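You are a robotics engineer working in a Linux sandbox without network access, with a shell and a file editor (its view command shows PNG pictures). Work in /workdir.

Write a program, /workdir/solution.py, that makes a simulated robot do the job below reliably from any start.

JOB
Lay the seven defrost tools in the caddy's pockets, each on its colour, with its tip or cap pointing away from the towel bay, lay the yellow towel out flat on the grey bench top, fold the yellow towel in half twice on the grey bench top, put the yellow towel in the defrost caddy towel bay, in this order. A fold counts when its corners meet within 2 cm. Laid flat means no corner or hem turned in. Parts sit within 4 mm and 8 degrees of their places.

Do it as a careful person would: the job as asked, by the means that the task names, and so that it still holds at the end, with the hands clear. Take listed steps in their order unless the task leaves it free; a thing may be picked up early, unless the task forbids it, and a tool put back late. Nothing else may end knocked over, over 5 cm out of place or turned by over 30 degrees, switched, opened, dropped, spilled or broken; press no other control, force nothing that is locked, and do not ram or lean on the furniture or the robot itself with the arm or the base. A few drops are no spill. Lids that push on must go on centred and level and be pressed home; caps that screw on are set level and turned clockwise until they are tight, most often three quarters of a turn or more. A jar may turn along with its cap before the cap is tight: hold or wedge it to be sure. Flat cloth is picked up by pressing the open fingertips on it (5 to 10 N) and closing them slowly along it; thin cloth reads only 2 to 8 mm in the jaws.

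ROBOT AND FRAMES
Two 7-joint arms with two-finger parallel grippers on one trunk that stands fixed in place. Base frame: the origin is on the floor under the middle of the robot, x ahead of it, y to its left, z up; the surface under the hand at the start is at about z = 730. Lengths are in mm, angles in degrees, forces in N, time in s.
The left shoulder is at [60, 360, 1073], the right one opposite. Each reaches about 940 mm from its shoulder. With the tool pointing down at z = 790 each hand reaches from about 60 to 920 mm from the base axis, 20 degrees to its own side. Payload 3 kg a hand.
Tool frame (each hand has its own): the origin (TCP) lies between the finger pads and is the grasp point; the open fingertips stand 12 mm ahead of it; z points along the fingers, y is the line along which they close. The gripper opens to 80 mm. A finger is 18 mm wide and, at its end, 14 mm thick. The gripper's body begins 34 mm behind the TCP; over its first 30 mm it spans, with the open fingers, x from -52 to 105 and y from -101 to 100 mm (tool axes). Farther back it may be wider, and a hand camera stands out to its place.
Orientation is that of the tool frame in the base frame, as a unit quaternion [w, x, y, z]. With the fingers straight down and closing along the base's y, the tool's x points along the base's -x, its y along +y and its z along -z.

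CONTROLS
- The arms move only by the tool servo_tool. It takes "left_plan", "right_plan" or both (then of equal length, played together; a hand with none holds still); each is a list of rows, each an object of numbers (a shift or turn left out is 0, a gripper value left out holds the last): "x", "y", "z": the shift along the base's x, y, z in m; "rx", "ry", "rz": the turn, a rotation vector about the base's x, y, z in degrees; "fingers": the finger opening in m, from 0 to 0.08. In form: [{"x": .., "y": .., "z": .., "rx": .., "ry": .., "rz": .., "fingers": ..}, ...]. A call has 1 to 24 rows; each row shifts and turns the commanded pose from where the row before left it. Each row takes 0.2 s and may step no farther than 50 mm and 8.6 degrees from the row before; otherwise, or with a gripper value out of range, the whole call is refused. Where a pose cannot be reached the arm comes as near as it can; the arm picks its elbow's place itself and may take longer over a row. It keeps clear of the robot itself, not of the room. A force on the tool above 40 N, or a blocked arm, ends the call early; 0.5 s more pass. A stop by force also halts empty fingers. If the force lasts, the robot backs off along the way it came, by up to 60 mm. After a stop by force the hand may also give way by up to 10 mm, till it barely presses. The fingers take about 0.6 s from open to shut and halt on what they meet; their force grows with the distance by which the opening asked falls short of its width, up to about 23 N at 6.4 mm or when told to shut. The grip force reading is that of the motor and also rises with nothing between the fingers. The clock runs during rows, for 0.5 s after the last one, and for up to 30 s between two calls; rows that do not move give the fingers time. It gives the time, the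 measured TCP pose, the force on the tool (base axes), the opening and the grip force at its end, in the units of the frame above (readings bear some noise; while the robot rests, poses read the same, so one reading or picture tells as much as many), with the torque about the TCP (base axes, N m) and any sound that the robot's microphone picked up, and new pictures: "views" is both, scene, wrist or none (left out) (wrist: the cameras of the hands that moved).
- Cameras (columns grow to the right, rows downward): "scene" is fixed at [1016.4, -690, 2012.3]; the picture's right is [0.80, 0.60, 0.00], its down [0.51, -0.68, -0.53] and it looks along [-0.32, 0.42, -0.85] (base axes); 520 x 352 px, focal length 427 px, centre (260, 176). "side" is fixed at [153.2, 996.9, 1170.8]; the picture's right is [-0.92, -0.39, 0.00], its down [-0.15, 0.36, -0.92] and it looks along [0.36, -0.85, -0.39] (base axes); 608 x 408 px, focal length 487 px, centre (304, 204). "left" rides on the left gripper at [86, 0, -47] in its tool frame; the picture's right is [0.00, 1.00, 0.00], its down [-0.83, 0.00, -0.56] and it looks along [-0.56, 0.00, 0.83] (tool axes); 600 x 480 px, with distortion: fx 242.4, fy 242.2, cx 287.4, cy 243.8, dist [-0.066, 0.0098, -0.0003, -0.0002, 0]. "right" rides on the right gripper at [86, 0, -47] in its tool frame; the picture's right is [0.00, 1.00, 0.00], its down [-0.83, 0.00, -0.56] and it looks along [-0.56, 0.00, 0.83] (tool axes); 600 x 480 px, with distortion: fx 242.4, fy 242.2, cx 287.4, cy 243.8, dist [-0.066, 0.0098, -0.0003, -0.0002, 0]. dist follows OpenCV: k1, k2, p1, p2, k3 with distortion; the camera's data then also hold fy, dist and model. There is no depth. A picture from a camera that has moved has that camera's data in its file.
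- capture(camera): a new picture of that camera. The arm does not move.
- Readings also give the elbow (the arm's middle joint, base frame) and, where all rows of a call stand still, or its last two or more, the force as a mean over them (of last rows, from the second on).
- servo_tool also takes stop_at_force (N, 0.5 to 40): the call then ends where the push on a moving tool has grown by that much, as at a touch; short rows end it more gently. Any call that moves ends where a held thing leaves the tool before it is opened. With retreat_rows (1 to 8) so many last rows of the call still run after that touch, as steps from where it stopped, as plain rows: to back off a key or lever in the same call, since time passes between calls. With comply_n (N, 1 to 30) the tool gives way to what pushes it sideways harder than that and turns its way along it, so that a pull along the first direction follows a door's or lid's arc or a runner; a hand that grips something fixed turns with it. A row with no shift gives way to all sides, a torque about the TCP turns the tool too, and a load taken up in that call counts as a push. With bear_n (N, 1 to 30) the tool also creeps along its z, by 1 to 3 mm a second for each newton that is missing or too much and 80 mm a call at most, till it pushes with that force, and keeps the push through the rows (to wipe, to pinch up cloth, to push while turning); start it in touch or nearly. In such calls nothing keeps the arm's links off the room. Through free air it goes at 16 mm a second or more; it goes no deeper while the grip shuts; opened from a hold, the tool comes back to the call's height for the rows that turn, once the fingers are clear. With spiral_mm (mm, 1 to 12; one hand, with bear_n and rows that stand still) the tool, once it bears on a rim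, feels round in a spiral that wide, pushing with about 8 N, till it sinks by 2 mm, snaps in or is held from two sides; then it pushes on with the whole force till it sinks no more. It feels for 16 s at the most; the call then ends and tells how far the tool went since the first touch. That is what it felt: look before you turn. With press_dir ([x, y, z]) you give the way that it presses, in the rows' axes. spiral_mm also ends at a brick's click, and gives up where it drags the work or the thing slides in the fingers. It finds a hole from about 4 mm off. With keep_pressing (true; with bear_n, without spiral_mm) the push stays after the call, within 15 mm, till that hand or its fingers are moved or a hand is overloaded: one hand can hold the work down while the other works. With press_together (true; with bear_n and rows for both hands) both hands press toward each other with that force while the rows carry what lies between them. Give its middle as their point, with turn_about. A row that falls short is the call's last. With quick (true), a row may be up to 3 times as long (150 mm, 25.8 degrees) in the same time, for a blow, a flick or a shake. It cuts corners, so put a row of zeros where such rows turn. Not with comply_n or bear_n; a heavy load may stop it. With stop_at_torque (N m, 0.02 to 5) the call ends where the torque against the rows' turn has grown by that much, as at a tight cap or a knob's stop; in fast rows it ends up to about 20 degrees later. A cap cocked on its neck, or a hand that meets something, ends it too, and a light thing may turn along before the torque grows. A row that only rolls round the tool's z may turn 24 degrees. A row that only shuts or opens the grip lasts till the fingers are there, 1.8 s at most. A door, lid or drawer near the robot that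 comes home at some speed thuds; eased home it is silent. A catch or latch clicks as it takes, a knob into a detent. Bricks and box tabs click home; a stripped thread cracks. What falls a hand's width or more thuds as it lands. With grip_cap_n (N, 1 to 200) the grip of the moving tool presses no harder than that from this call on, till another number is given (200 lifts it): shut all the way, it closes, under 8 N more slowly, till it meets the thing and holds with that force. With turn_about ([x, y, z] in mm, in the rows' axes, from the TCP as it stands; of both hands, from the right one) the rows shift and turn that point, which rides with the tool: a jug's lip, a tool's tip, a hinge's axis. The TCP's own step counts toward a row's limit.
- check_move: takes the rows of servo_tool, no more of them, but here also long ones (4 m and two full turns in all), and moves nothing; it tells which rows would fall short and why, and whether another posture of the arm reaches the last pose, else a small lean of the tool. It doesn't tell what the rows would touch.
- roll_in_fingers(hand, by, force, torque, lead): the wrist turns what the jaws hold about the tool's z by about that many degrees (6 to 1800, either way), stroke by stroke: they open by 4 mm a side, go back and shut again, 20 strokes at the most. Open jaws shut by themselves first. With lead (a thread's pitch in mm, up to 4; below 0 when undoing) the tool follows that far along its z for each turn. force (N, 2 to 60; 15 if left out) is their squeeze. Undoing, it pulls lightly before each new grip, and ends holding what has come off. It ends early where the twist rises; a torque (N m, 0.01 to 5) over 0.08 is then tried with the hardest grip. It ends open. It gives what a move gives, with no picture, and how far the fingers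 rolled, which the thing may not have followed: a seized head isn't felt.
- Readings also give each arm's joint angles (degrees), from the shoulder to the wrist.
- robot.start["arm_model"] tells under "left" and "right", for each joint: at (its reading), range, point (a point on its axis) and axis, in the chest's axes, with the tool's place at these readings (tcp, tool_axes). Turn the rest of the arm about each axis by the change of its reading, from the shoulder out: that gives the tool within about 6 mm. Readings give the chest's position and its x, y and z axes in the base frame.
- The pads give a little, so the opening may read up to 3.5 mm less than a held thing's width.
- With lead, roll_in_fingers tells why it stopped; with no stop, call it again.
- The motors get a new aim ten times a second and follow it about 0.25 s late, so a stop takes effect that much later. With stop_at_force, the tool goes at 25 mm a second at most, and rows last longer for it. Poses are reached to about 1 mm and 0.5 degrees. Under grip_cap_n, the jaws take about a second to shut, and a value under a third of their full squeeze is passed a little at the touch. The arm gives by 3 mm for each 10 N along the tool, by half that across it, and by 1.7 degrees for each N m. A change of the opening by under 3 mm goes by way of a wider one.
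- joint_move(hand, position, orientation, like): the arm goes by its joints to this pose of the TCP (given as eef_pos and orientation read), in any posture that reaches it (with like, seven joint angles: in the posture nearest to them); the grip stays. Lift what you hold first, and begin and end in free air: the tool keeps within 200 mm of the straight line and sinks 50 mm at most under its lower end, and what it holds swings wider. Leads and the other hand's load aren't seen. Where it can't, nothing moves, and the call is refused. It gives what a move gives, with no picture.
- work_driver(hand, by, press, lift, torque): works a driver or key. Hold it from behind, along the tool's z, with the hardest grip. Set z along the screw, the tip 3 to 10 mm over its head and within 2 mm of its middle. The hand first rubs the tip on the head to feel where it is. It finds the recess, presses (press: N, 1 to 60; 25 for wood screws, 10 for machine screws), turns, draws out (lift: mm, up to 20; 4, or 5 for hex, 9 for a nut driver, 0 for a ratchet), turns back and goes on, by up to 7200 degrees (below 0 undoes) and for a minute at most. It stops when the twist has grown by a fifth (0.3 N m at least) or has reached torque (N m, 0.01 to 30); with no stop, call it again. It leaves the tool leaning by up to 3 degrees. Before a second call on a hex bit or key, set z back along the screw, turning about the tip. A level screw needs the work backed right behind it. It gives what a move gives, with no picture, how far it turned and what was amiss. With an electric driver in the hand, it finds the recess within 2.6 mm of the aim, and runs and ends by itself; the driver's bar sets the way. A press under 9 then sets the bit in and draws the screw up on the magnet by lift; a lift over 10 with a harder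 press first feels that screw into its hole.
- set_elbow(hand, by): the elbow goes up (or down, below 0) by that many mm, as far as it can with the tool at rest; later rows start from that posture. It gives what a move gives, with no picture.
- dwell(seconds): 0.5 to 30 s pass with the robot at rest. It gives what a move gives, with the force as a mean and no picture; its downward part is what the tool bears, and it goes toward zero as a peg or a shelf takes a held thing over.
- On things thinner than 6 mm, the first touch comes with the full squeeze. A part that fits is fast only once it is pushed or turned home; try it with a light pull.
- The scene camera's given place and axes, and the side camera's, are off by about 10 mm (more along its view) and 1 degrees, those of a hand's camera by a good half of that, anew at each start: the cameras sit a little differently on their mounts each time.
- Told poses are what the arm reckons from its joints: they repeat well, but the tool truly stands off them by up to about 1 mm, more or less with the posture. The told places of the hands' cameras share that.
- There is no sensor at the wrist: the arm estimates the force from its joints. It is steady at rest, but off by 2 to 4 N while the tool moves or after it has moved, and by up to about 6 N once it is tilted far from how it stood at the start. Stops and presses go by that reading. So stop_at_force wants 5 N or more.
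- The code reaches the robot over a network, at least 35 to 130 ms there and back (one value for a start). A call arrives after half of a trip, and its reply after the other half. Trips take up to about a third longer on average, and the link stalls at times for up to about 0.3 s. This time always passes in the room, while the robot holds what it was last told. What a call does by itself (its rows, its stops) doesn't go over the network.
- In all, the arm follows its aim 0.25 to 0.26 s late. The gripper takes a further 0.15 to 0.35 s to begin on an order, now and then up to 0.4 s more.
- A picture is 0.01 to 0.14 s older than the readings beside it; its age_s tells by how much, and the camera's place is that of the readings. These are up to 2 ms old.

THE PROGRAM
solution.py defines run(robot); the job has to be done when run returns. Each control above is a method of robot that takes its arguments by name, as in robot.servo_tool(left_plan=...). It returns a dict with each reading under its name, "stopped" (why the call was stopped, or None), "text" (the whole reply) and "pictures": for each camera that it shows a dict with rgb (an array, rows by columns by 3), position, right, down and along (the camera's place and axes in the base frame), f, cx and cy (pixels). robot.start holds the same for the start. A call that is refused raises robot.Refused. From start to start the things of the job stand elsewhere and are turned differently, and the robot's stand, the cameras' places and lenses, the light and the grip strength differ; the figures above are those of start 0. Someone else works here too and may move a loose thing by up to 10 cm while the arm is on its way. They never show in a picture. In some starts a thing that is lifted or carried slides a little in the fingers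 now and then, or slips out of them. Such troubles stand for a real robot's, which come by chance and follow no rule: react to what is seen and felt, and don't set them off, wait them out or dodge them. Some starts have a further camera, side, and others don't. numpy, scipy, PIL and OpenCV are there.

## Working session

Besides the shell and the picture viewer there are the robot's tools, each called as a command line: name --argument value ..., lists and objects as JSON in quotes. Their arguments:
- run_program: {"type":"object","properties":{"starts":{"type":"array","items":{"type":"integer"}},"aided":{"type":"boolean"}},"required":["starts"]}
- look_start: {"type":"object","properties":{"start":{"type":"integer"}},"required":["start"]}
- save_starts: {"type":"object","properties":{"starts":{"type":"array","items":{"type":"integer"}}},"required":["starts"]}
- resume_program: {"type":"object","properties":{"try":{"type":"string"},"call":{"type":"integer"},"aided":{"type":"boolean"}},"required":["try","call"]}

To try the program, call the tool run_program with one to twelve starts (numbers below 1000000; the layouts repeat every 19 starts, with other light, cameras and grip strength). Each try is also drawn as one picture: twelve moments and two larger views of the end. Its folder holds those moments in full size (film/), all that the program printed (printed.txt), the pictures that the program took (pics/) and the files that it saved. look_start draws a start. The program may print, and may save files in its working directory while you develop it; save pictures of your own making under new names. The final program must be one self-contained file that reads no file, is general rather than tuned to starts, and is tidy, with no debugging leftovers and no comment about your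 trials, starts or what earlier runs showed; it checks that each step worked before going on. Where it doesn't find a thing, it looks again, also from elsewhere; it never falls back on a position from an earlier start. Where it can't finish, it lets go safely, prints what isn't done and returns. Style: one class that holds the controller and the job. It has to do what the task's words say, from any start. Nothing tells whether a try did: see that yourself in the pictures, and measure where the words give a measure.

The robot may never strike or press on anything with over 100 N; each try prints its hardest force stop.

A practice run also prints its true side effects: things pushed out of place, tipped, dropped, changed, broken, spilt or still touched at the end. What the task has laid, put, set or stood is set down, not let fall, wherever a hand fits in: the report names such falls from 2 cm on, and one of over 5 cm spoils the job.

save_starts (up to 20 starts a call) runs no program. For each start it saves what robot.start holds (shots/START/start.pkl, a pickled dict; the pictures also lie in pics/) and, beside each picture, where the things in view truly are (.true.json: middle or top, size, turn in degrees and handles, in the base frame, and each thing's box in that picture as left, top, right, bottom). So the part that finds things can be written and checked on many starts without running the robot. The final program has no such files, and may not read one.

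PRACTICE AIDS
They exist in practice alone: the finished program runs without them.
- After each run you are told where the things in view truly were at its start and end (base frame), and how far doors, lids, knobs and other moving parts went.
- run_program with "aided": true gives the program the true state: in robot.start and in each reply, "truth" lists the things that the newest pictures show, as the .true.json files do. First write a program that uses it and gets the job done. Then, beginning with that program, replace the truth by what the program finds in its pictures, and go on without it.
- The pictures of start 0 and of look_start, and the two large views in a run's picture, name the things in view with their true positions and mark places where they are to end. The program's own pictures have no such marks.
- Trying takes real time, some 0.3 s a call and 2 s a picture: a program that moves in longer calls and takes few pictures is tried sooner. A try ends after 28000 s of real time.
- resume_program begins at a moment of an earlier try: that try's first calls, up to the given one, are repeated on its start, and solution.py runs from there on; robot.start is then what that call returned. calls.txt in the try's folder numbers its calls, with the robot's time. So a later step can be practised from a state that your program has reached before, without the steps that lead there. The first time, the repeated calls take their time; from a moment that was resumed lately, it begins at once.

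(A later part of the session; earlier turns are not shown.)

```bash
cd /workdir; cat dev/e8.py; echo ------; cat dev/e9.py; echo ------; cat dev/harness.py; echo -----; cat dev/e7.py; cat dev/sol.sh dev/lg.sh dev/vs.py dev/ed.py
```

```text
from harness import *
from e3 import nextvar
class Y(Dev):
    def offs(s):
        c=np.array(s.tw()[0]); ext=np.ptp(c[:,1])*(not hasattr(s,'order'))
        if ext>200:
            c=c[np.argsort(-c[:,1])]; return [(p[np.argmax(p[:,2])]-p[np.argmin(p[:,2])]).tolist() for p in (c[:2],c[2:])]
        if not hasattr(s,'order'): s.order=np.argsort(c[:,2])
        c=c[s.order]; return 'gap %.0f'%max(np.linalg.norm((p-q)[:2]) for p in c for q in c),c[0].tolist(),(c[1:]-c[0]).tolist()
    def snap(s,tag,hand=None):
        if hand: s.tag=tag; s.photograph(hand)
        else: s.robot.capture(camera='scene')
        s.say('SNAP',tag,s.offs())
    def find_towel(s,e,*a,**k):
        s.tag='towel'; t=DefrostJob.find_towel(s,e,*a,**k); b,sd,f=s.rectangle_of(t); s.say('SEEN',sd,'fault %.0f'%f,s.offs() if t['share']<.7 else ''); return t
    def f1(s,towel,sh=0.,b=30.,wide=2.):
        corners=s.towel_corners(towel); grips,targets={},{}
        for index,hand in enumerate(HANDS):
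            near,far=corners[index],corners[2+index]
            way,along,far_along=unit(far-near),unit(corners[1-index]-near),unit(corners[3-index]-far)
            grips[hand]=(near+HEM_GRIP[0]*way+HEM_GRIP[1]*along,heading(along),way)
            targets[hand]=(far-b*way+(HEM_GRIP[1]-wide)*far_along+sh*unit(corners[2]-corners[3]),heading(far_along),far)
        s.hop("right",at(grips["right"][0],BENCH+150.),down(grips["right"][1]),tolerance=60.)
        s.take(grips,44.); s.lay_over(targets,1,14.); s.park("left")
        return s.find_towel((corners.mean(0)+corners[2:].mean(0))/2,300.,2)
    def f2(s,t,a=22.,b=40.,w=56.,n=12.,roll=7.,inn=65.,dx=-6.):
        c=s.towel_corners(t); l=unit(c[2]-c[3]); x=toward(heading(l)-90)
        s.pinch({'right':(c[3]-inn*x+a*l,heading(x),l)},w,2,n,roll)
        s.lay_over({'right':(c[2]-(inn-dx)*x-b*l,heading(x),c[2])},2,20.)
        return s.find_towel((c.mean(0)+c[[0,2]].mean(0))/2,260.,4)
    def frame(s,t):
        c=s.towel_corners(t); b,_,_=s.rectangle_of(t); yaw=wrap(heading(b[1]-b[0]),90.); return b.mean(0),yaw
    def stroke(s,t,a,b,z=None,n=4.,hand='right',yaw=0.,w=0.):
        m,y=s.frame(t); R=turn('z',y)[:2,:2]; a,b=m+R@np.array(a,float),m+R@np.array(b,float)
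        s.hop(hand,at(a,BENCH+70),down(yaw),fingers=w)
        if z is None:
            s.travel({hand:[(at(a,BENCH+TIP+20),None)]},step=15.); s.press([hand],n); z0=s.position(hand)[2]
            s.travel({hand:[(at(b,z0),None)]},step=8.,bear_n=n)
        else:
            s.travel({hand:[(at(a,BENCH+TIP+z),None)]},step=15.,settle=1); s.travel({hand:[(at(b,BENCH+TIP+z),None)]},step=8.)
        s.say('  stroke end',s.position(hand),s.force(hand))
        s.travel({hand:[(s.position(hand)+60*UP,None)]},step=20.); s.snap('stroked')
    def tr(s,t,g=(30.,55.),out=-125.,tip=(-75.,-100.),w=60.,n=24.,low=30.,dest=None,short=5.,n3=0.,roll=0.,extra=0.,marks=None):
        m,y=s.frame(t); R=turn('z',y)[:2,:2]; g=np.array(g,float); tip=np.array(tip,float); hang=np.linalg.norm(tip-g); d=unit(tip-g)
        yaw=wrap(out+90,180.); s.park('right')
        s.pinch({'left':(m+R@g,yaw+y,toward(out+y))},w,4,n,roll); s.snap('pinched')
        c=s.in_caddy(BAY_CENTRE)[:2] if dest is None else np.array(dest,float); floor=BAY_FLOOR if dest is None else BENCH
        first,end,Q=c+tip-short*d,c+g-extra*d,down(yaw); p=m+R@g
        s.carry({'left':[(at(p+.3*hang*(R@d),BENCH+30+.6*hang),down(yaw+y)),(at(p+.6*hang*(R@d),BENCH+hang+75),down(yaw+y)),(at(first,BENCH+hang+75),Q)]},settle=2)
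        s.snap('hang'); s.tag='hang'; s.photograph('left')
        if marks: s.carry({'left':[(at(first,floor+hang+12),Q)]+[(at(end+a*d,floor+z),Q) for a,z in marks]},step=18.)
        else: s.carry({'left':[(at(first,floor+hang+12),Q),(at(first+.55*(end-first),floor+low+.5*(hang-low)),Q),(at(end,floor+low+8),Q),(at(end,floor+low),Q)]},step=18.)
        s.snap('down','left')
        if n3: s.press(['left'],n3); s.servo(left_plan=[{'fingers':x} for x in (.03,.05,.07)],bear_n=n3)
        s.let_go(['left'],70.); s.tag='bay'; t=s.see_towel(s.look('left',c,280.),floor+12); b,sd,f=s.rectangle_of(t); m,y=s.frame(t)
        s.say('LANDED',sd,'fault %.0f yaw %.0f'%(f,y),m-c,s.offs()); return t
def go(robot,code,run='017_start18'):
    j=Y(robot); j.recall(run); code=nextvar(code) if isinstance(code,list) else code; log('CODE',code)
    guard(lambda:exec(code,{'j':j,'np':np}))
------
from e8 import *
VAR=dict(A=dict(g=(18,-84),w=60.,n=22.,roll=8.),B=dict(g=(15,-72),w=60.,n=24.,roll=4.),C=dict(g=(15,-62),w=60.,n=24.,roll=0.),D=dict(g=(18,-80),w=70.,n=27.,roll=6.))
class Z(Y):
    cap=2600
    def tick(s):
        if time.time()-s.t0>s.cap: raise KeyboardInterrupt
    def next_cloth_step(s,*a): s.tick(); r=super().next_cloth_step(*a); s.say('step',r[0],'%.2f'%a[0]['share']); return r
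    def offs(s): return super().offs() if s.robot.truth.get('yellow towel') else ''
    def close(s,t,hand):
        m,y=s.frame(t); s.tag='corner'; s.look(hand,m+(30,45),170.,0.,ahead=14.)
    def tr2(s,t,v,tobay,floor0):
        p=VAR[v]; m,y=s.frame(t); R=turn('z',y)[:2,:2]; b,sd,_=s.rectangle_of(t); g=np.array(p['g'],float)-(0,sd[0]/2-103.5); hang=100-p['g'][1]
        s.park('right'); s.pinch({'left':(m+R@g,y,toward(90+y))},p['w'],4+floor0,p['n'],p['roll']); op=s.opening('left'); s.say('TR',v,'bay' if tobay else 'bench',op)
        c=s.in_caddy(BAY_CENTRE)[:2]+(0,8) if tobay else s.bench; floor=BAY_FLOOR if tobay else BENCH; d=np.array([0,1.]); q=m+R@g; low=34.
        first,end,Q=c+(g[0],95),c+p['g']+12*d,down(0.)
        s.carry({'left':[(at(q+.3*hang*(R@d),BENCH+30+.6*hang),down(y)),(at(q+.6*hang*(R@d),BENCH+hang+65),down(y)),(at(first,BENCH+hang+65),Q)]},settle=2)
        s.carry({'left':[(at(first,floor+hang+12),Q),(at(first+.55*(end-first),floor+low+.5*(hang-low)),Q),(at(end,floor+low+6),Q),(at(end,floor+low),Q)]},step=18.)
        s.let_go(['left'],60.); s.tag='landed'; t=s.see_towel(s.look('left',c+(25,0),260.),floor+12); b,sd,f=s.rectangle_of(t); m,y=s.frame(t)
        s.say('LANDED',sd,'fault %.0f yaw %.0f'%(f,y),m-c,t['whole'],s.offs()); s.close(t,'left'); return t
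def go(robot):
    j=Z(robot); k=int(os.getcwd().split('start')[-1])%12; cyc=0
    def f():
        nonlocal cyc
        j.calibrate(); near,side=j.cloth_area()
        while True:
            try:
                j.__dict__.pop('order',None); j.find_towel=lambda *a,**k: DefrostJob.find_towel(j,*a,**k); j.tag='towel'
                t=j.lay_flat((near+250.,side-300.)); del j.find_towel; cyc+=1
                sh=(8.,11.)[(k+cyc)%2]; roll=(7.,4.5)[(k//2+cyc)%2]; j.say('FLAT',sh,roll,j.rectangle_of(t)[1:])
                t=j.f1(t,sh=sh); t=j.f2(t,roll=roll); j.close(t,'right'); j.bench=j.frame(t)[0]
                for i in range(4):
                    if i: j.tick()
                    t=j.tr2(t,'ABCD'[(k//3+i+cyc)%4],i%2==0,i%2)
                    if int(j.offs()[0].split()[1])>45: break
                else: j.park('left'); continue
                j.clear_bay()
            except Trouble as e:
                log('TROUBLE',e); j.put_cloth_down(); j.park('right'); j.clear_bay()
            except KeyboardInterrupt: return
    guard(f)
------
import sys,time,pickle,builtins,os,functools
import numpy as np, cv2
sys.path.insert(0,'/workdir/dev')
import job
from job import *
_lf=open('log.txt','a',buffering=1)
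def log(*a): builtins.print(*a,file=_lf)
job.print=log
np.set_printoptions(precision=1,suppress=True,linewidth=200)
class Spy:
    def __init__(s,r): s.r=r; s.n=0; s.start=r.start; s.Refused=r.Refused; s.truth={}; s.note(r.start); s.time=0
    def note(s,rep):
        for t in rep.get('truth') or []: s.truth[t['name']]=t
        s.time=rep.get('time',0)
    def __getattr__(s,k):
        f=getattr(s.r,k)
        def g(**kw):
            s.n+=1; rep=f(**kw); s.note(rep); s.last=rep
            if rep.get('stopped'): log('   STOP',s.n,rep['stopped'][:110])
            return rep
        return g
class Dev(DefrostJob):
    trace=('pinch','draw_out','spread','fold_once','is_flat')
    def __init__(s,robot):
        super().__init__(Spy(robot)); s.t0=time.time(); s.k=0; s.tag=''; s.most=10; s.p=dict(b=30.,arch=[(.06,.1),(.2,.22),(.4,.31),(.6,.32),(.8,.23),(.94,.09),(1.,0.)],a2=22.,b2=41.,w2=56.,roll=7.,n3=10.); os.makedirs('v',exist_ok=True)
    def photograph(s,hand):
        v=super().photograph(hand); d=dict(v); d['truth']=s.robot.last.get('truth'); d['tag']=s.tag; d['n']=s.robot.n
        d['mount']=s.mount[hand].copy(); d['caddy']=s.caddy; d['rgb']=cv2.imencode('.png',v['rgb'])[1]
        pickle.dump(d,open('v/%03d.pkl'%s.k,'wb')); v['k']=s.k; s.k+=1
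        return v
    def say(s,*a): log('[%d c%d t%.0f r%.0f]'%(s.k,s.robot.n,s.robot.time,time.time()-s.t0),*a)
    def tw(s):
        t=s.robot.truth.get('yellow towel')
        return (np.array(t['own_corners']).astype(int).tolist(),t['lies_open']) if t else None
    def find_towel(s,e,*a,**k):
        s.tag='towel'; t=super().find_towel(e,*a,**k); b,sd,f=s.rectangle_of(t)
        s.say('towel area %.2f'%(t['share']),sd,'fault %.0f'%f,[(c['at'].astype(int).tolist(),int(c['angle']),'S' if c['square'] else '') for c in t['corners']]); log('      truth',s.tw())
        return t
    def pinch(s,grips,*a,**k):
        r=super().pinch(grips,*a,**k); s.say('  pinch',r,[(h,s.position(h),round(g[1]),s.opening(h),s.state[h+'_grasp_force']) for h,g in grips.items()]); return r
    def turn_over(s,e,ends): s.say('TURN',e['at'],ends); return super().turn_over(e,ends)
    def follow(s,paths,**k):
        try: return super().follow(paths,**k)
        except Trouble:
            for h in paths: log('      FAIL',h,'want',paths[h][-1][0],'at',s.position(h),s.state[h+'_joint angles'],s.state[h+'_elbow'])
            log('      ',[l for l in s.state['text'].split('\n') if 'short' in l or 'reach' in l]); raise
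    def draw_out(s,t,tip): s.say('DRAW',tip and tip['at']); return super().draw_out(t,tip)
    def spread(s,grips,finals,*a): s.say('SPREAD',[g[0] for g in grips.values()],a); return super().spread(grips,finals,*a)
    def corner_shift(s,h,e,l):
        s.tag='shift'; r=super().corner_shift(h,e,l); s.say('  shift',h,e,r,s.tw()[0]); return r
    def lay_over(s,T,*a): super().lay_over(T,*a); s.say('  laid',[s.position(h) for h in T])
    def park(s,h):
        e=s.state[h+'_joint angles']; n=s.has_drifted(h); super().park(h)
        if n: log('      straighten',h,e,s.state[h+'_joint angles'])
    def calibrate(s):
        s.tag='cal'; super().calibrate(); s.say('CAL',s.caddy.round(2).tolist(),{h:m.round(2).tolist() for h,m in s.mount.items()}); s.keep()
    def keep(s): pickle.dump((s.caddy,s.mount),open('cal.pkl','wb'))
    def recall(s,run): s.caddy,s.mount=pickle.load(open('/workdir/runs/%s/cal.pkl'%run,'rb')); s.keep()
    def true_caddy(s):
        b=s.robot.truth['defrost caddy towel bay']; s.caddy=np.array([b['top'][0]+72,b['top'][1],0.])
def guard(f):
    import traceback
    try: f()
    except Exception: log(traceback.format_exc()); builtins.print(traceback.format_exc()[-90:])
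-----
from e5 import *
class Whole(Tool):
    maxgoes=60
    def check_fold(s,t,n,*a):
        b,sd,f=s.rectangle_of(t); c=np.array(s.robot.truth['yellow towel']['own_corners']); k=s.towel_corners(t)
        if n==1:
            c=c[np.argsort(-c[:,1])]; d=[p[np.argmax(p[:,2])]-p[np.argmin(p[:,2])] for p in (c[:2],c[2:])]; m=max(np.linalg.norm(x[:2]) for x in d)
        else:
            c=c[np.argsort(c[:,2])]; d=c[1:]-c[0]; m=max(np.linalg.norm((p-q)[:2]) for p in c for q in c)
        s.say('FOLD%d'%n,'bay' if a else '',sd,'fault %.0f'%f,'yaw %.0f'%(heading(k[0]-k[1])-90),'gap %.0f'%m,np.array(d).astype(int).tolist(),(s.from_caddy(k.mean(0))-BAY_CENTRE).round() if a else '')
        super().check_fold(t,n,*a)
    def see_in_bay(s): s.tag='bay'; return super().see_in_bay()
    def pack_towel(s): s.say('TOWEL'); return super().pack_towel()
    def fold_lengthwise(s,t): s.say('FLAT'); return super().fold_lengthwise(t)
def go(robot,tools=True):
    j=Whole(robot)
    if not tools: j.pack_tools=lambda:None; j.check_pockets=lambda:None
    guard(j.do_job); j.say('END')
#!/bin/bash
printf "import sys\nsys.path.insert(0,'/workdir/dev')\nfrom $1 import *\ndef run(robot):\n    $2\n" > /workdir/solution.py
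#!/bin/bash
for r in "$@"; do echo "== $r"; grep -v -e truth -e '^ *File' -e '\^\^' -e '^    [a-z]' -e Traceback $r/log.txt | sed 's/array//g; s/np\.//g; s/stopped in //; s/the force on the tool passed its limit at//; s/(the readings.*//; s/; the commanded.*//; s/  */ /g' | cut -c1-${W:-170}; done
"""vs.py 'glob' 'filter-expr on list V' cols scale [crop]"""
import sys,pickle,cv2,numpy as np,glob
sys.path.insert(0,'/workdir/dev')
from mont import mont
def load(f):
    d=pickle.load(open(f,'rb')); d['rgb']=cv2.imdecode(d['rgb'],1); d['k']=int(f[-7:-4]); return d
if __name__=='__main__':
    cols=int(sys.argv[3]); sc=float(sys.argv[4]); crop=eval(sys.argv[5]) if len(sys.argv)>5 else None; ims=[]
    for r in sorted(glob.glob(sys.argv[1])):
        V=sorted(glob.glob(r+'/v/*.pkl')); T=lambda tag:[f for f in V if tag in pickle.load(open(f,'rb'))['tag']]
        sel=eval(sys.argv[2])
        for f in sel:
            d=load(f); im=np.ascontiguousarray(d['rgb'][:,:,::-1])
            if crop: im=np.ascontiguousarray(im[crop[1]:crop[3],crop[0]:crop[2]])
            cv2.putText(im,f"{r.split('start')[-1]}:{d['k']} {d['tag']}",(3,int(12/sc)),0,.4/sc,(0,255,255),max(1,int(1/sc))); ims.append(im)
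        if len(glob.glob(sys.argv[1]))>1:
            while len(ims)%cols: ims.append(np.zeros((8,8,3),np.uint8))
    mont(ims,cols,'/workdir/dev/m1.png',sc)
def sub(f,a,b,n=1):
    s=open('/workdir/dev/'+f).read(); assert s.count(a)>=1,(f,a); open('/workdir/dev/'+f,'w').write(s.replace(a,b) if n==0 else s.replace(a,b,n))
def between(f,start,end,new):
    s=open('/workdir/dev/'+f).read(); i=s.index(start); k=s.index(end,i+1) if end else len(s); open('/workdir/dev/'+f,'w').write(s[:i]+new+s[k:])
```

```bash
cd /workdir; cat dev/tools.py; cat dev/toolconst.py
```

```text
    # ----------------------------------------------- keeping track of the tools

    def survey(self, names, dismissed=()):
        """Looks over the bench, first beside the caddy, till these tools are found elsewhere than at dismissed places."""
        for name in names:
            self.tools.pop(name, None)
        for side in (290.0, 0.0, 470.0, -290.0):
            views = [self.look("left", self.in_caddy((x, side + y)), 270.0, self.caddy[2], ahead=14.0)
                     for x, y in ((-120.0, -80.0), (50.0, -80.0), (50.0, 70.0), (-120.0, 70.0))]
            for name in SOUGHT:
                if name in names and name not in self.tools:
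                    pose = self.find_tool(views, name, self.in_caddy((0.0, side)) - (290.0, 260.0), (600.0, 520.0), dismissed)
                    if pose is not None:
                        self.tools[name] = pose
            if all(name in self.tools for name in names):
                return

    def look_closely(self, target, height):
        """A picture of the left camera from above a place, with the hand facing away from its shoulder."""
        line = target[:2] - SHOULDER["left"][:2]
        target = SHOULDER["left"][:2] + unit(line) * np.clip(np.linalg.norm(line), 235.0, 820.0)
        return self.look("left", target, height, heading(line), ahead=14.0)

    def inspect(self, name):
        """Finds a tool's exact pose from close views, with two more of its flanks if it is not upright; returns the views."""
        dismissed = []
        for height in (175.0, 195.0, 215.0):
            if name in self.tools:
                place = self.tools[name][0][:2]
                aside = toward(heading(place - SHOULDER["left"][:2]) + 90.0) * 70.0
                aside *= 1.0 if aside @ (self.position("left")[:2] - place) > 0 else -1.0
                views = [self.look_closely(place + way * aside, height) for way in (1.0, -1.0)]
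                pose = self.find_tool(views, name, place - 150.0, (300.0, 300.0))
                if pose is not None and pose[1][2, 2] < 0.7:
                    aside = toward(heading(pose[1][:, 0]) + 90.0) * 95.0
                    views += [self.look_closely(pose[0][:2] + way * aside, height) for way in (1.0, -1.0)]
                    pose = self.find_tool(views, name, place - 150.0, (300.0, 300.0))
                if pose is not None:
                    self.tools[name] = pose
                    self.follow_neighbours(views, name)
                    if np.linalg.norm(pose[0][:2] - place) < 45.0:
                        return views
                    continue
                dismissed.append(place)
            self.survey([name], dismissed)
        raise Trouble(f"the {name} was not found")

    def follow_neighbours(self, views, name):
        """Brings the poses of the loose tools near this one up to date."""
        for other, pose in list(self.tools.items()):
            if other != name and np.linalg.norm(pose[0] - self.tools[name][0]) < 110.0 and not self.is_home(other):
                pose, share = self.fit_tool(views, other, pose)
                if share < 0.45:
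                    pose = self.find_tool(views, other, self.tools[name][0][:2] - 150.0, (300.0, 300.0))
                self.tools[other] = pose or self.tools[other]

    def home(self, name):
        """The pose of a tool that lies in its pocket."""
        return self.in_caddy((*POCKETS[name][:2], POCKET_FLOOR - BENCH)), turn("z", self.caddy[2])

    def is_home(self, name):
        if name not in self.tools:
            return False
        pose, home = self.tools[name], self.home(name)
        x, y, z = (pose[0] - home[0]) @ home[1]
        return (np.hypot(x, y) < 4.2 and abs(z) < 3.4 and angle_between(pose[1][:, 0], home[1][:, 0]) < 5.0
                and angle_between(pose[1][:, 2], UP) < 7.0)

    def check_pockets(self):
        """Looks along the row of pockets at how the tools lie that were put there; one that does not show counts as lost."""
        sides = (140.0, 47.0, -47.0, -140.0)
        views = [self.look("left", self.in_caddy((95.0, side)), 180.0, self.caddy[2], ahead=14.0) for side in sides]
        for name in filter(self.is_home, SHAPES):
            near = [view for view, side in zip(views, sides) if abs(side - POCKETS[name][1]) < 115.0]
            pose, share = self.fit_tool(near, name, self.home(name), (6.0, 4.0, 3.0, 2.0), (4.0, 4.0, 3.0, 4.0, 3.0, 3.0))
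            self.tools[name] = pose if share > 0.33 else (pose[0] + 8.0 * UP, pose[1])

    # ------------------------------------------------------ gripping a tool

    def obstacles(self, name):
        """Points on the edges of the other tools and of the caddy."""
        shares = np.linspace(0.0, 1.0, 30)[:, None, None]
        rim = self.in_caddy([(x, y, RIM - BENCH) for x, y in ((-175, -135), (175, -135), (175, 135), (-175, 135))])
        fine = np.linspace(0.0, 1.0, 100)[:, None, None]
        points = [(rim * fine + np.roll(rim, 1, 0) * (1 - fine)).reshape(-1, 3)]
        for other, (place, rotation) in self.tools.items():
            if other != name:
                for _, corners in SHAPES[other]:
                    first, second = np.triu_indices(len(corners), 1)
                    points.append((corners[first] * shares + corners[second] * (1 - shares)).reshape(-1, 3) @ rotation.T + place)
        points = np.vstack(points)
        return points[np.linalg.norm(points - self.tools[name][0], axis=1) < 190.0]

    @staticmethod
    def finger_room(points, place, rotation, opening):
        """The least distance between these points and the fingers or the hand's body at this pose and opening."""
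        x, y, z = ((points - place) @ rotation).T
        outer = opening / 2 + 14.0 + 0.58 * np.clip(-1.0 - z, 0.0, 25.0)
        finger = np.max([np.abs(x) - 9.0, np.abs(y) - outer, opening / 2 - 4.0 - np.abs(y), 2.0 * (z - TIP)], axis=0)
        body = np.max([x - 105.0, -52.0 - x, np.abs(y) - 101.0, z + 34.0], axis=0)
        return float(np.minimum(finger, body).min(initial=50.0))

    @staticmethod
    def side_up(rotation):
        """A turn about the tool's length by a multiple of 90 degrees that leaves its z pointing most nearly up."""
        return max((turn("x", roll) for roll in (0, 90, 180, 270)), key=lambda roll: (rotation @ roll)[2, 2])

    def grip_point(self, name, rotation, along):
        """Where on a tool the fingertips meet, and its width there; with no place along it, it is gripped by its ends."""
        roll = self.side_up(rotation)
        if along is None:
            across = (np.array([0.0, 0.0, 7.0]) @ roll)[1]
            return (roll @ (0.0, across, (CORNERS[name] @ roll)[:, 2].min() + 5.0),
                    np.ptp((CORNERS[name] @ rotation.T)[:, :2] @ unit(rotation[:2, 0])))
        part = next(corners for _, corners in SHAPES[name] if corners[:, 0].min() <= along <= corners[:, 0].max()) @ roll
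        low, high = part.min(0), part.max(0)
        return roll @ (along, (low[1] + high[1]) / 2, low[2] + 5.0), high[1] - low[1]

    def grip_choices(self, name, rotation):
        """The grips that bring a tool on, best first: the step that follows, the hand's yaw to the tool, its pitch, the places."""
        half, by_ends = CORNERS[name][:, 0].max(), [(None, 0.0)]
        aside = [(self.put_aside, yaw, 0.0, GRIPS[name]) for yaw in (0.0, 180.0)]
        if name not in HANDOVER:
            aside += [(self.put_aside, yaw, 0.0, by_ends) for yaw in (90.0, -90.0)]
        if rotation[2, 2] > 0.7:
            return [(self.put_in_pocket, 0.0, 0.0, GRIPS[name])] + aside[1:]
        if name in HANDOVER:
            return [(self.hand_over, 0.0, -10.0, [(11.0 - half, 0.0)])] + aside
        return [(self.tip_over, -90.0 if self.side_up(rotation)[2, 1] > 0.5 else 90.0, -12.0, by_ends)] + aside

    def plan_grip(self, name, choice):
        """The roomiest grip of this kind on a tool."""
        _, yaw, pitch, places = choice
        place, rotation = self.tools[name]
        slope = np.clip(np.degrees(np.arcsin(rotation[2, 0])), -14.0, 14.0) * (places[0][0] is not None)
        frame = turn("z", heading(rotation[:, 0])) @ turn("y", -slope)
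        points, grips = self.obstacles(name), []
        for along, cost in places:
            point, width = self.grip_point(name, rotation, along)
            tips, hand = place + rotation @ point, frame @ down(yaw, pitch)
            floor = RIM if self.over_pockets(tips) else BENCH + 1.0
            for height in (TIP, TIP + 35.0):
                hand = self.within_reach("left", tips + height * UP, hand, most=20.0)
            for spare in (min(22.0, 80.0 - width), 16.0, 11.0, 7.0, 4.0):
                drop = (width / 2 + spare / 2 + 14.0) * abs(hand[2, 1]) + 9.0 * abs(hand[2, 0])
                tcp = at(tips, max(tips[2], floor + 1.0 + drop)) - TIP * hand[:, 2]
                room = min(self.finger_room(points, tcp, hand, width + spare), spare / 2 - 0.5)
                grips.append({"score": min(room, 5.0) + 0.1 * room - cost, "room": room, "pose": (tcp, hand), "point": point,
                              "opening": width + spare, "width": width, "choice": choice})
        return max(grips, key=lambda grip: grip["score"])

    def ranked_grips(self, name):
        """The grips that the wrist can turn to: first the best that has room for the fingers, or else the roomiest."""
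        grips = [self.plan_grip(name, choice) for choice in self.grip_choices(name, self.tools[name][1])]
        grips = [grip for grip in grips if self.wrist_room("left", grip["pose"][0], heading(-grip["pose"][1][:, 0])) > 0]
        return sorted(grips, key=lambda grip: -min(grip["room"], 2.0) - (grip["choice"][0] != self.put_aside))

    def grip_tool(self, name, views):
        """Takes a tool that these views show with the left hand, differently after misses; returns the step that follows."""
        grips = self.ranked_grips(name)
        grip = grips[self.misses // 2 % len(grips)]
        self.misses += 1
        place, rotation = grip["pose"]
        self.hop("left", place - 48.0 * rotation[:, 2], rotation, clearance=105.0, fingers=80.0, settle=1)
        view = self.photograph("left")
        pose, _ = self.fit_tool(views + [view], name, self.tools[name], (4.0, 3.0, 2.0))
        if self.fit_tool([view], name, pose, (3.0,), spread=(1.0,) * 6)[1] > 0.3:
            self.tools[name] = pose
        elif self.misses % 2:
            raise Trouble("it is not where it was seen")
        grip = self.plan_grip(name, grip["choice"])
        place, rotation = grip["pose"]
        self.move("left", place - 31.0 * rotation[:, 2], rotation, fingers=grip["opening"], settle=3)
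        if self.travel({"left": [(place, rotation)]}, step=5.0, stop_at_force=9.0):
            if np.linalg.norm(self.position("left") - place) > 9.0:
                raise Trouble("the fingers met something beside it")
            self.travel({"left": [(self.position("left") + 1.5 * UP, None)]})
        self.shut_on("left", grip["width"], self.tools[name], grip["point"])
        self.misses = 0
        self.travel({"left": [(self.position("left") + 15.0 * UP, None)]}, step=8.0)
        return grip["choice"][0]

    def shut_on(self, hand, width, pose, point):
        """Shuts the fingers on this point of a tool, which squares and centres it, and notes its pose in the hand."""
        self.set_fingers([hand], 0.0)
        if not -7.0 < self.opening(hand) - width < 5.0:
            raise Trouble("it was not gripped squarely")
        rotation = self.rotation(hand).T @ pose[1]
        across = max((sign * axis for axis in rotation.T for sign in (1, -1)), key=lambda axis: axis[1])
        square = turn(np.cross(across, (0.0, 1.0, 0.0)), angle_between(across, (0.0, 1.0, 0.0)))
        middle = square @ self.rotation(hand).T @ (pose[0] + pose[1] @ point - self.position(hand)) * (1.0, 0.0, 1.0)
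        self.held[hand] = middle - square @ rotation @ point, square @ rotation

    def held_pose(self, hand):
        """The pose of the tool that a hand holds, in the base frame."""
        place, rotation = self.held[hand]
        return self.position(hand) + self.rotation(hand) @ place, self.rotation(hand) @ rotation

    def holds_tool(self, hand):
        return hand in self.held and self.opening(hand) > 5.0 and self.state[hand + "_grasp_force"] > 8.0

    def see_in_hand(self, name):
        """Corrects the tool's pose in the left hand by what the camera sees now."""
        view = self.photograph("left")
        if not self.holds_tool("left"):
            raise Trouble("it slipped from the fingers")
        place, rotation = self.held_pose("left")
        fits = [self.fit_tool([view], name, (place + shift * rotation[:, 0], rotation), (12.0, 8.0, 5.0, 3.0, 2.0),
                              spread=(6.0, 0.6, 1.5, 0.7, 2.5, 0.7)) for shift in (0.0, -8.0, 8.0)]
        pose, share = max(fits, key=lambda fit: fit[1] + 0.03 * (fit is fits[0]))
        if share > 0.3:
            self.held["left"] = (pose[0] - view["tcp"]) @ view["tool"], view["tool"].T @ pose[1]

    # ------------------------------------------------------- placing a tool

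    def hand_for(self, hand, pose):
        """The hand's pose that brings the tool in it to this pose."""
        rotation = pose[1] @ self.held[hand][1].T
        return pose[0] - rotation @ self.held[hand][0], rotation

    def lower_and_release(self, hand, place, rotation, slack=5.0):
        """Lowers what the hand holds till it is there or touches, opens by the slack and rises."""
        self.move(hand, place + 12.0 * UP, rotation, step=22.0, settle=1)
        self.travel({hand: [(place, rotation)]}, step=4.0, stop_at_force=7.0)
        self.set_fingers([hand], min(self.opening(hand) + slack, 80.0))
        del self.held[hand]
        self.travel({hand: [(self.position(hand) - 24.0 * rotation[:, 2], None)]}, step=8.0)

    def put_in_pocket(self, name):
        """Carries a held tool to its pocket and lays it in."""
        home = self.home(name)
        place, rotation = self.hand_for("left", home)
        self.hop("left", place + home[1] @ (0.0, 60.0, 50.0), rotation, clearance=88.0, settle=1)
        self.see_in_hand(name)
        place, rotation = self.hand_for("left", home)
        lowest = (place + TIP * rotation[:, 2])[2] - 9.0 * abs(rotation[2, 0]) - 28.0 * abs(rotation[2, 1])
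        place = place + max(0.5, RIM + 1.0 - lowest) * UP
        self.move("left", place + 40.0 * UP, rotation)
        self.lower_and_release("left", place, rotation)
        self.tools[name] = home

    def set_down(self, hand, name, rotation, spot):
        """Sets a held tool down, turned like this, with its middle over a spot (x, y, height) of the caddy's frame."""
        spot = self.in_caddy(spot)
        pose = at(spot - rotation @ self.middle_of(name), spot[2] + 0.5 - (CORNERS[name] @ rotation[2]).min()), rotation
        place, rotation = self.hand_for(hand, pose)
        self.hop(hand, place + 45.0 * UP, rotation, clearance=95.0)
        self.lower_and_release(hand, place, rotation, 16.0)
        self.tools[name] = pose

    def put_aside(self, name):
        """Sets a held tool down in the empty towel bay, turned so that the best grip can be had on it there."""
        bay, roll = self.in_caddy(BAY_CENTRE), self.side_up(self.held_pose("left")[1])
        next_yaw, this_yaw = self.grip_choices(name, roll.T)[0][1], heading(-(roll.T @ self.held["left"][1].T)[:, 0])
        yaw = max((0.0, -45.0, 45.0, -90.0, 90.0, -135.0, 135.0, 180.0),
                  key=lambda yaw: min(40.0, *(self.wrist_room("left", bay, yaw + hand) for hand in (this_yaw, next_yaw))))
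        self.set_down("left", name, turn("z", yaw) @ roll.T, (*BAY_CENTRE, BAY_FLOOR - BENCH))

    def tip_over(self, name):
        """Rights a short tool that is held by its ends: it is set down in the bay on an edge, well past its balance."""
        self.set_down("left", name, down(self.caddy[2], 44.0) @ self.held["left"][1],
                      (BAY_CENTRE[0] - 15.0, BAY_CENTRE[1], BAY_FLOOR - BENCH))

    def hand_over(self, name):
        """Turns a long tool by a quarter: the right hand takes it over from another side and sets it down by the caddy."""
        in_hand = self.held["left"][1]
        lean = 45.0 if (down(-90.0) @ in_hand)[0, 2] < 0 else -45.0
        pose = self.in_caddy((-40.0, -170.0, 225.0)), turn("y", lean) @ down(-90.0, -10.0) @ in_hand
        self.hop("left", *self.hand_for("left", pose), clearance=200.0, settle=1)
        pose = self.held_pose("left")
        roll = self.side_up(turn("y", lean) @ pose[1])
        point, width = self.grip_point(name, roll.T, HANDOVER[name])
        rotation = pose[1] @ roll @ down(180.0, -10.0)
        place = pose[0] + pose[1] @ point - TIP * rotation[:, 2]
        try:
            self.move("right", place - 60.0 * rotation[:, 2] - (0.0, 70.0, 0.0), rotation, fingers=width + 24.0)
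            self.move("right", place - 45.0 * rotation[:, 2], rotation, step=25.0)
            self.move("right", place, rotation, step=8.0, stop_at_force=12.0, tolerance=5.0)
            self.shut_on("right", width, pose, point)
        except Trouble:
            self.back_off("right")
            self.park("right")
            raise
        self.back_off("left")
        self.park("left")
        self.set_down("right", name, turn("z", self.caddy[2] - 90.0) @ roll.T, SPARE_SPOT)
        self.park("right")

    def back_off(self, hand):
        """Opens a hand a little and draws it back the way that it points."""
        self.set_fingers([hand], min(self.opening(hand) + 20.0, 80.0))
        self.held.pop(hand, None)
        self.travel({hand: [(self.position(hand) - 50.0 * self.rotation(hand)[:, 2], None)]}, step=15.0)

    def free_hands(self, name):
        """After trouble: sets down a tool that is still held, notes where one fell, and lifts the hands clear."""
        for hand in list(self.held):
            self.tools[name] = self.held_pose(hand)
            with suppress(Trouble):
                if self.holds_tool(hand) and hand == "left":
                    self.put_aside(name)
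                elif self.holds_tool(hand):
                    self.set_down(hand, name, down(90.0) @ self.held[hand][1], SPARE_SPOT)
        self.held = {}
        for hand in HANDS:
            place = self.position(hand)
            if place[2] < BENCH + 60.0:
                self.set_fingers([hand], min(self.opening(hand) + 8.0, 80.0))
                self.travel({hand: [(at(place, BENCH + 75.0), None)]}, step=10.0)
        self.park("right")

    def hindrance(self, name):
        """Ranks the loose tools: first those that are lost or in the way, then those that can go straight to their pockets."""
        if name not in self.tools:
            return -2
        x, y, z = self.from_caddy(self.tools[name][0])
        if z > 40.0 or -250.0 < x < 200.0 and -320.0 < y < 132.0:
            return -1
        return 2 * (self.tools[name][1][2, 2] < 0.7) + (self.ranked_grips(name)[0]["room"] < 3.0)

    def pack_tools(self):
        """Lays all tools in their pockets, each by as many steps as it needs, and checks them there."""
        self.survey(SHAPES)
        effort, checked = dict.fromkeys(SHAPES, 0), True
        while True:
            loose = [name for name in SHAPES if not self.is_home(name) and effort[name] < 18]
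            if not loose and checked:
                return
            if not loose:
                self.check_pockets()
                checked = True
                continue
            name = min(loose, key=lambda name: self.hindrance(name) + 5 * (effort[name] // 8))
            effort[name] += 1
            try:
                views = self.inspect(name)
                if not self.is_home(name):
                    checked = False
                    self.grip_tool(name, views)(name)
            except Trouble as trouble:
                print(f"With the {name}: {trouble}.")
                effort[name] += 8 * (name not in self.tools)
                self.free_hands(name)

# The caddy, in its own frame: x runs from the towel bay to the pockets.
RIM, POCKET_FLOOR, POCKET_MARGIN = 754.0, 746.7, 2.6
BAY_CENTRE, BAY_SIZE, BAY_FLOOR = (-72.0, 0.0), (190.0, 252.0), 734.0
SPARE_SPOT = (-90.0, -225.0, 0.0)  # on the free bench beside the bay
# Each pocket's centre, the length and width of its coloured floor, and that colour.
POCKETS = {
    "seal wax stick": (99.5, -114.8, 80.0, 24.0, (235, 125, 40)),
    "probe thermometer": (99.5, -71.4, 110.0, 28.0, (215, 35, 45)),
    "door wedge": (63.5, -29.0, 50.0, 22.0, (25, 75, 220)),
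    "drain bung": (130.5, -29.0, 60.0, 22.0, (18, 20, 28)),
    "de-icer spray": (99.5, 16.6, 100.0, 34.0, (225, 228, 235)),
    "seal brush": (99.5, 60.3, 120.0, 18.0, (25, 150, 70)),
    "frost scraper": (99.5, 106.7, 120.0, 40.0, (240, 220, 60)),
}
```

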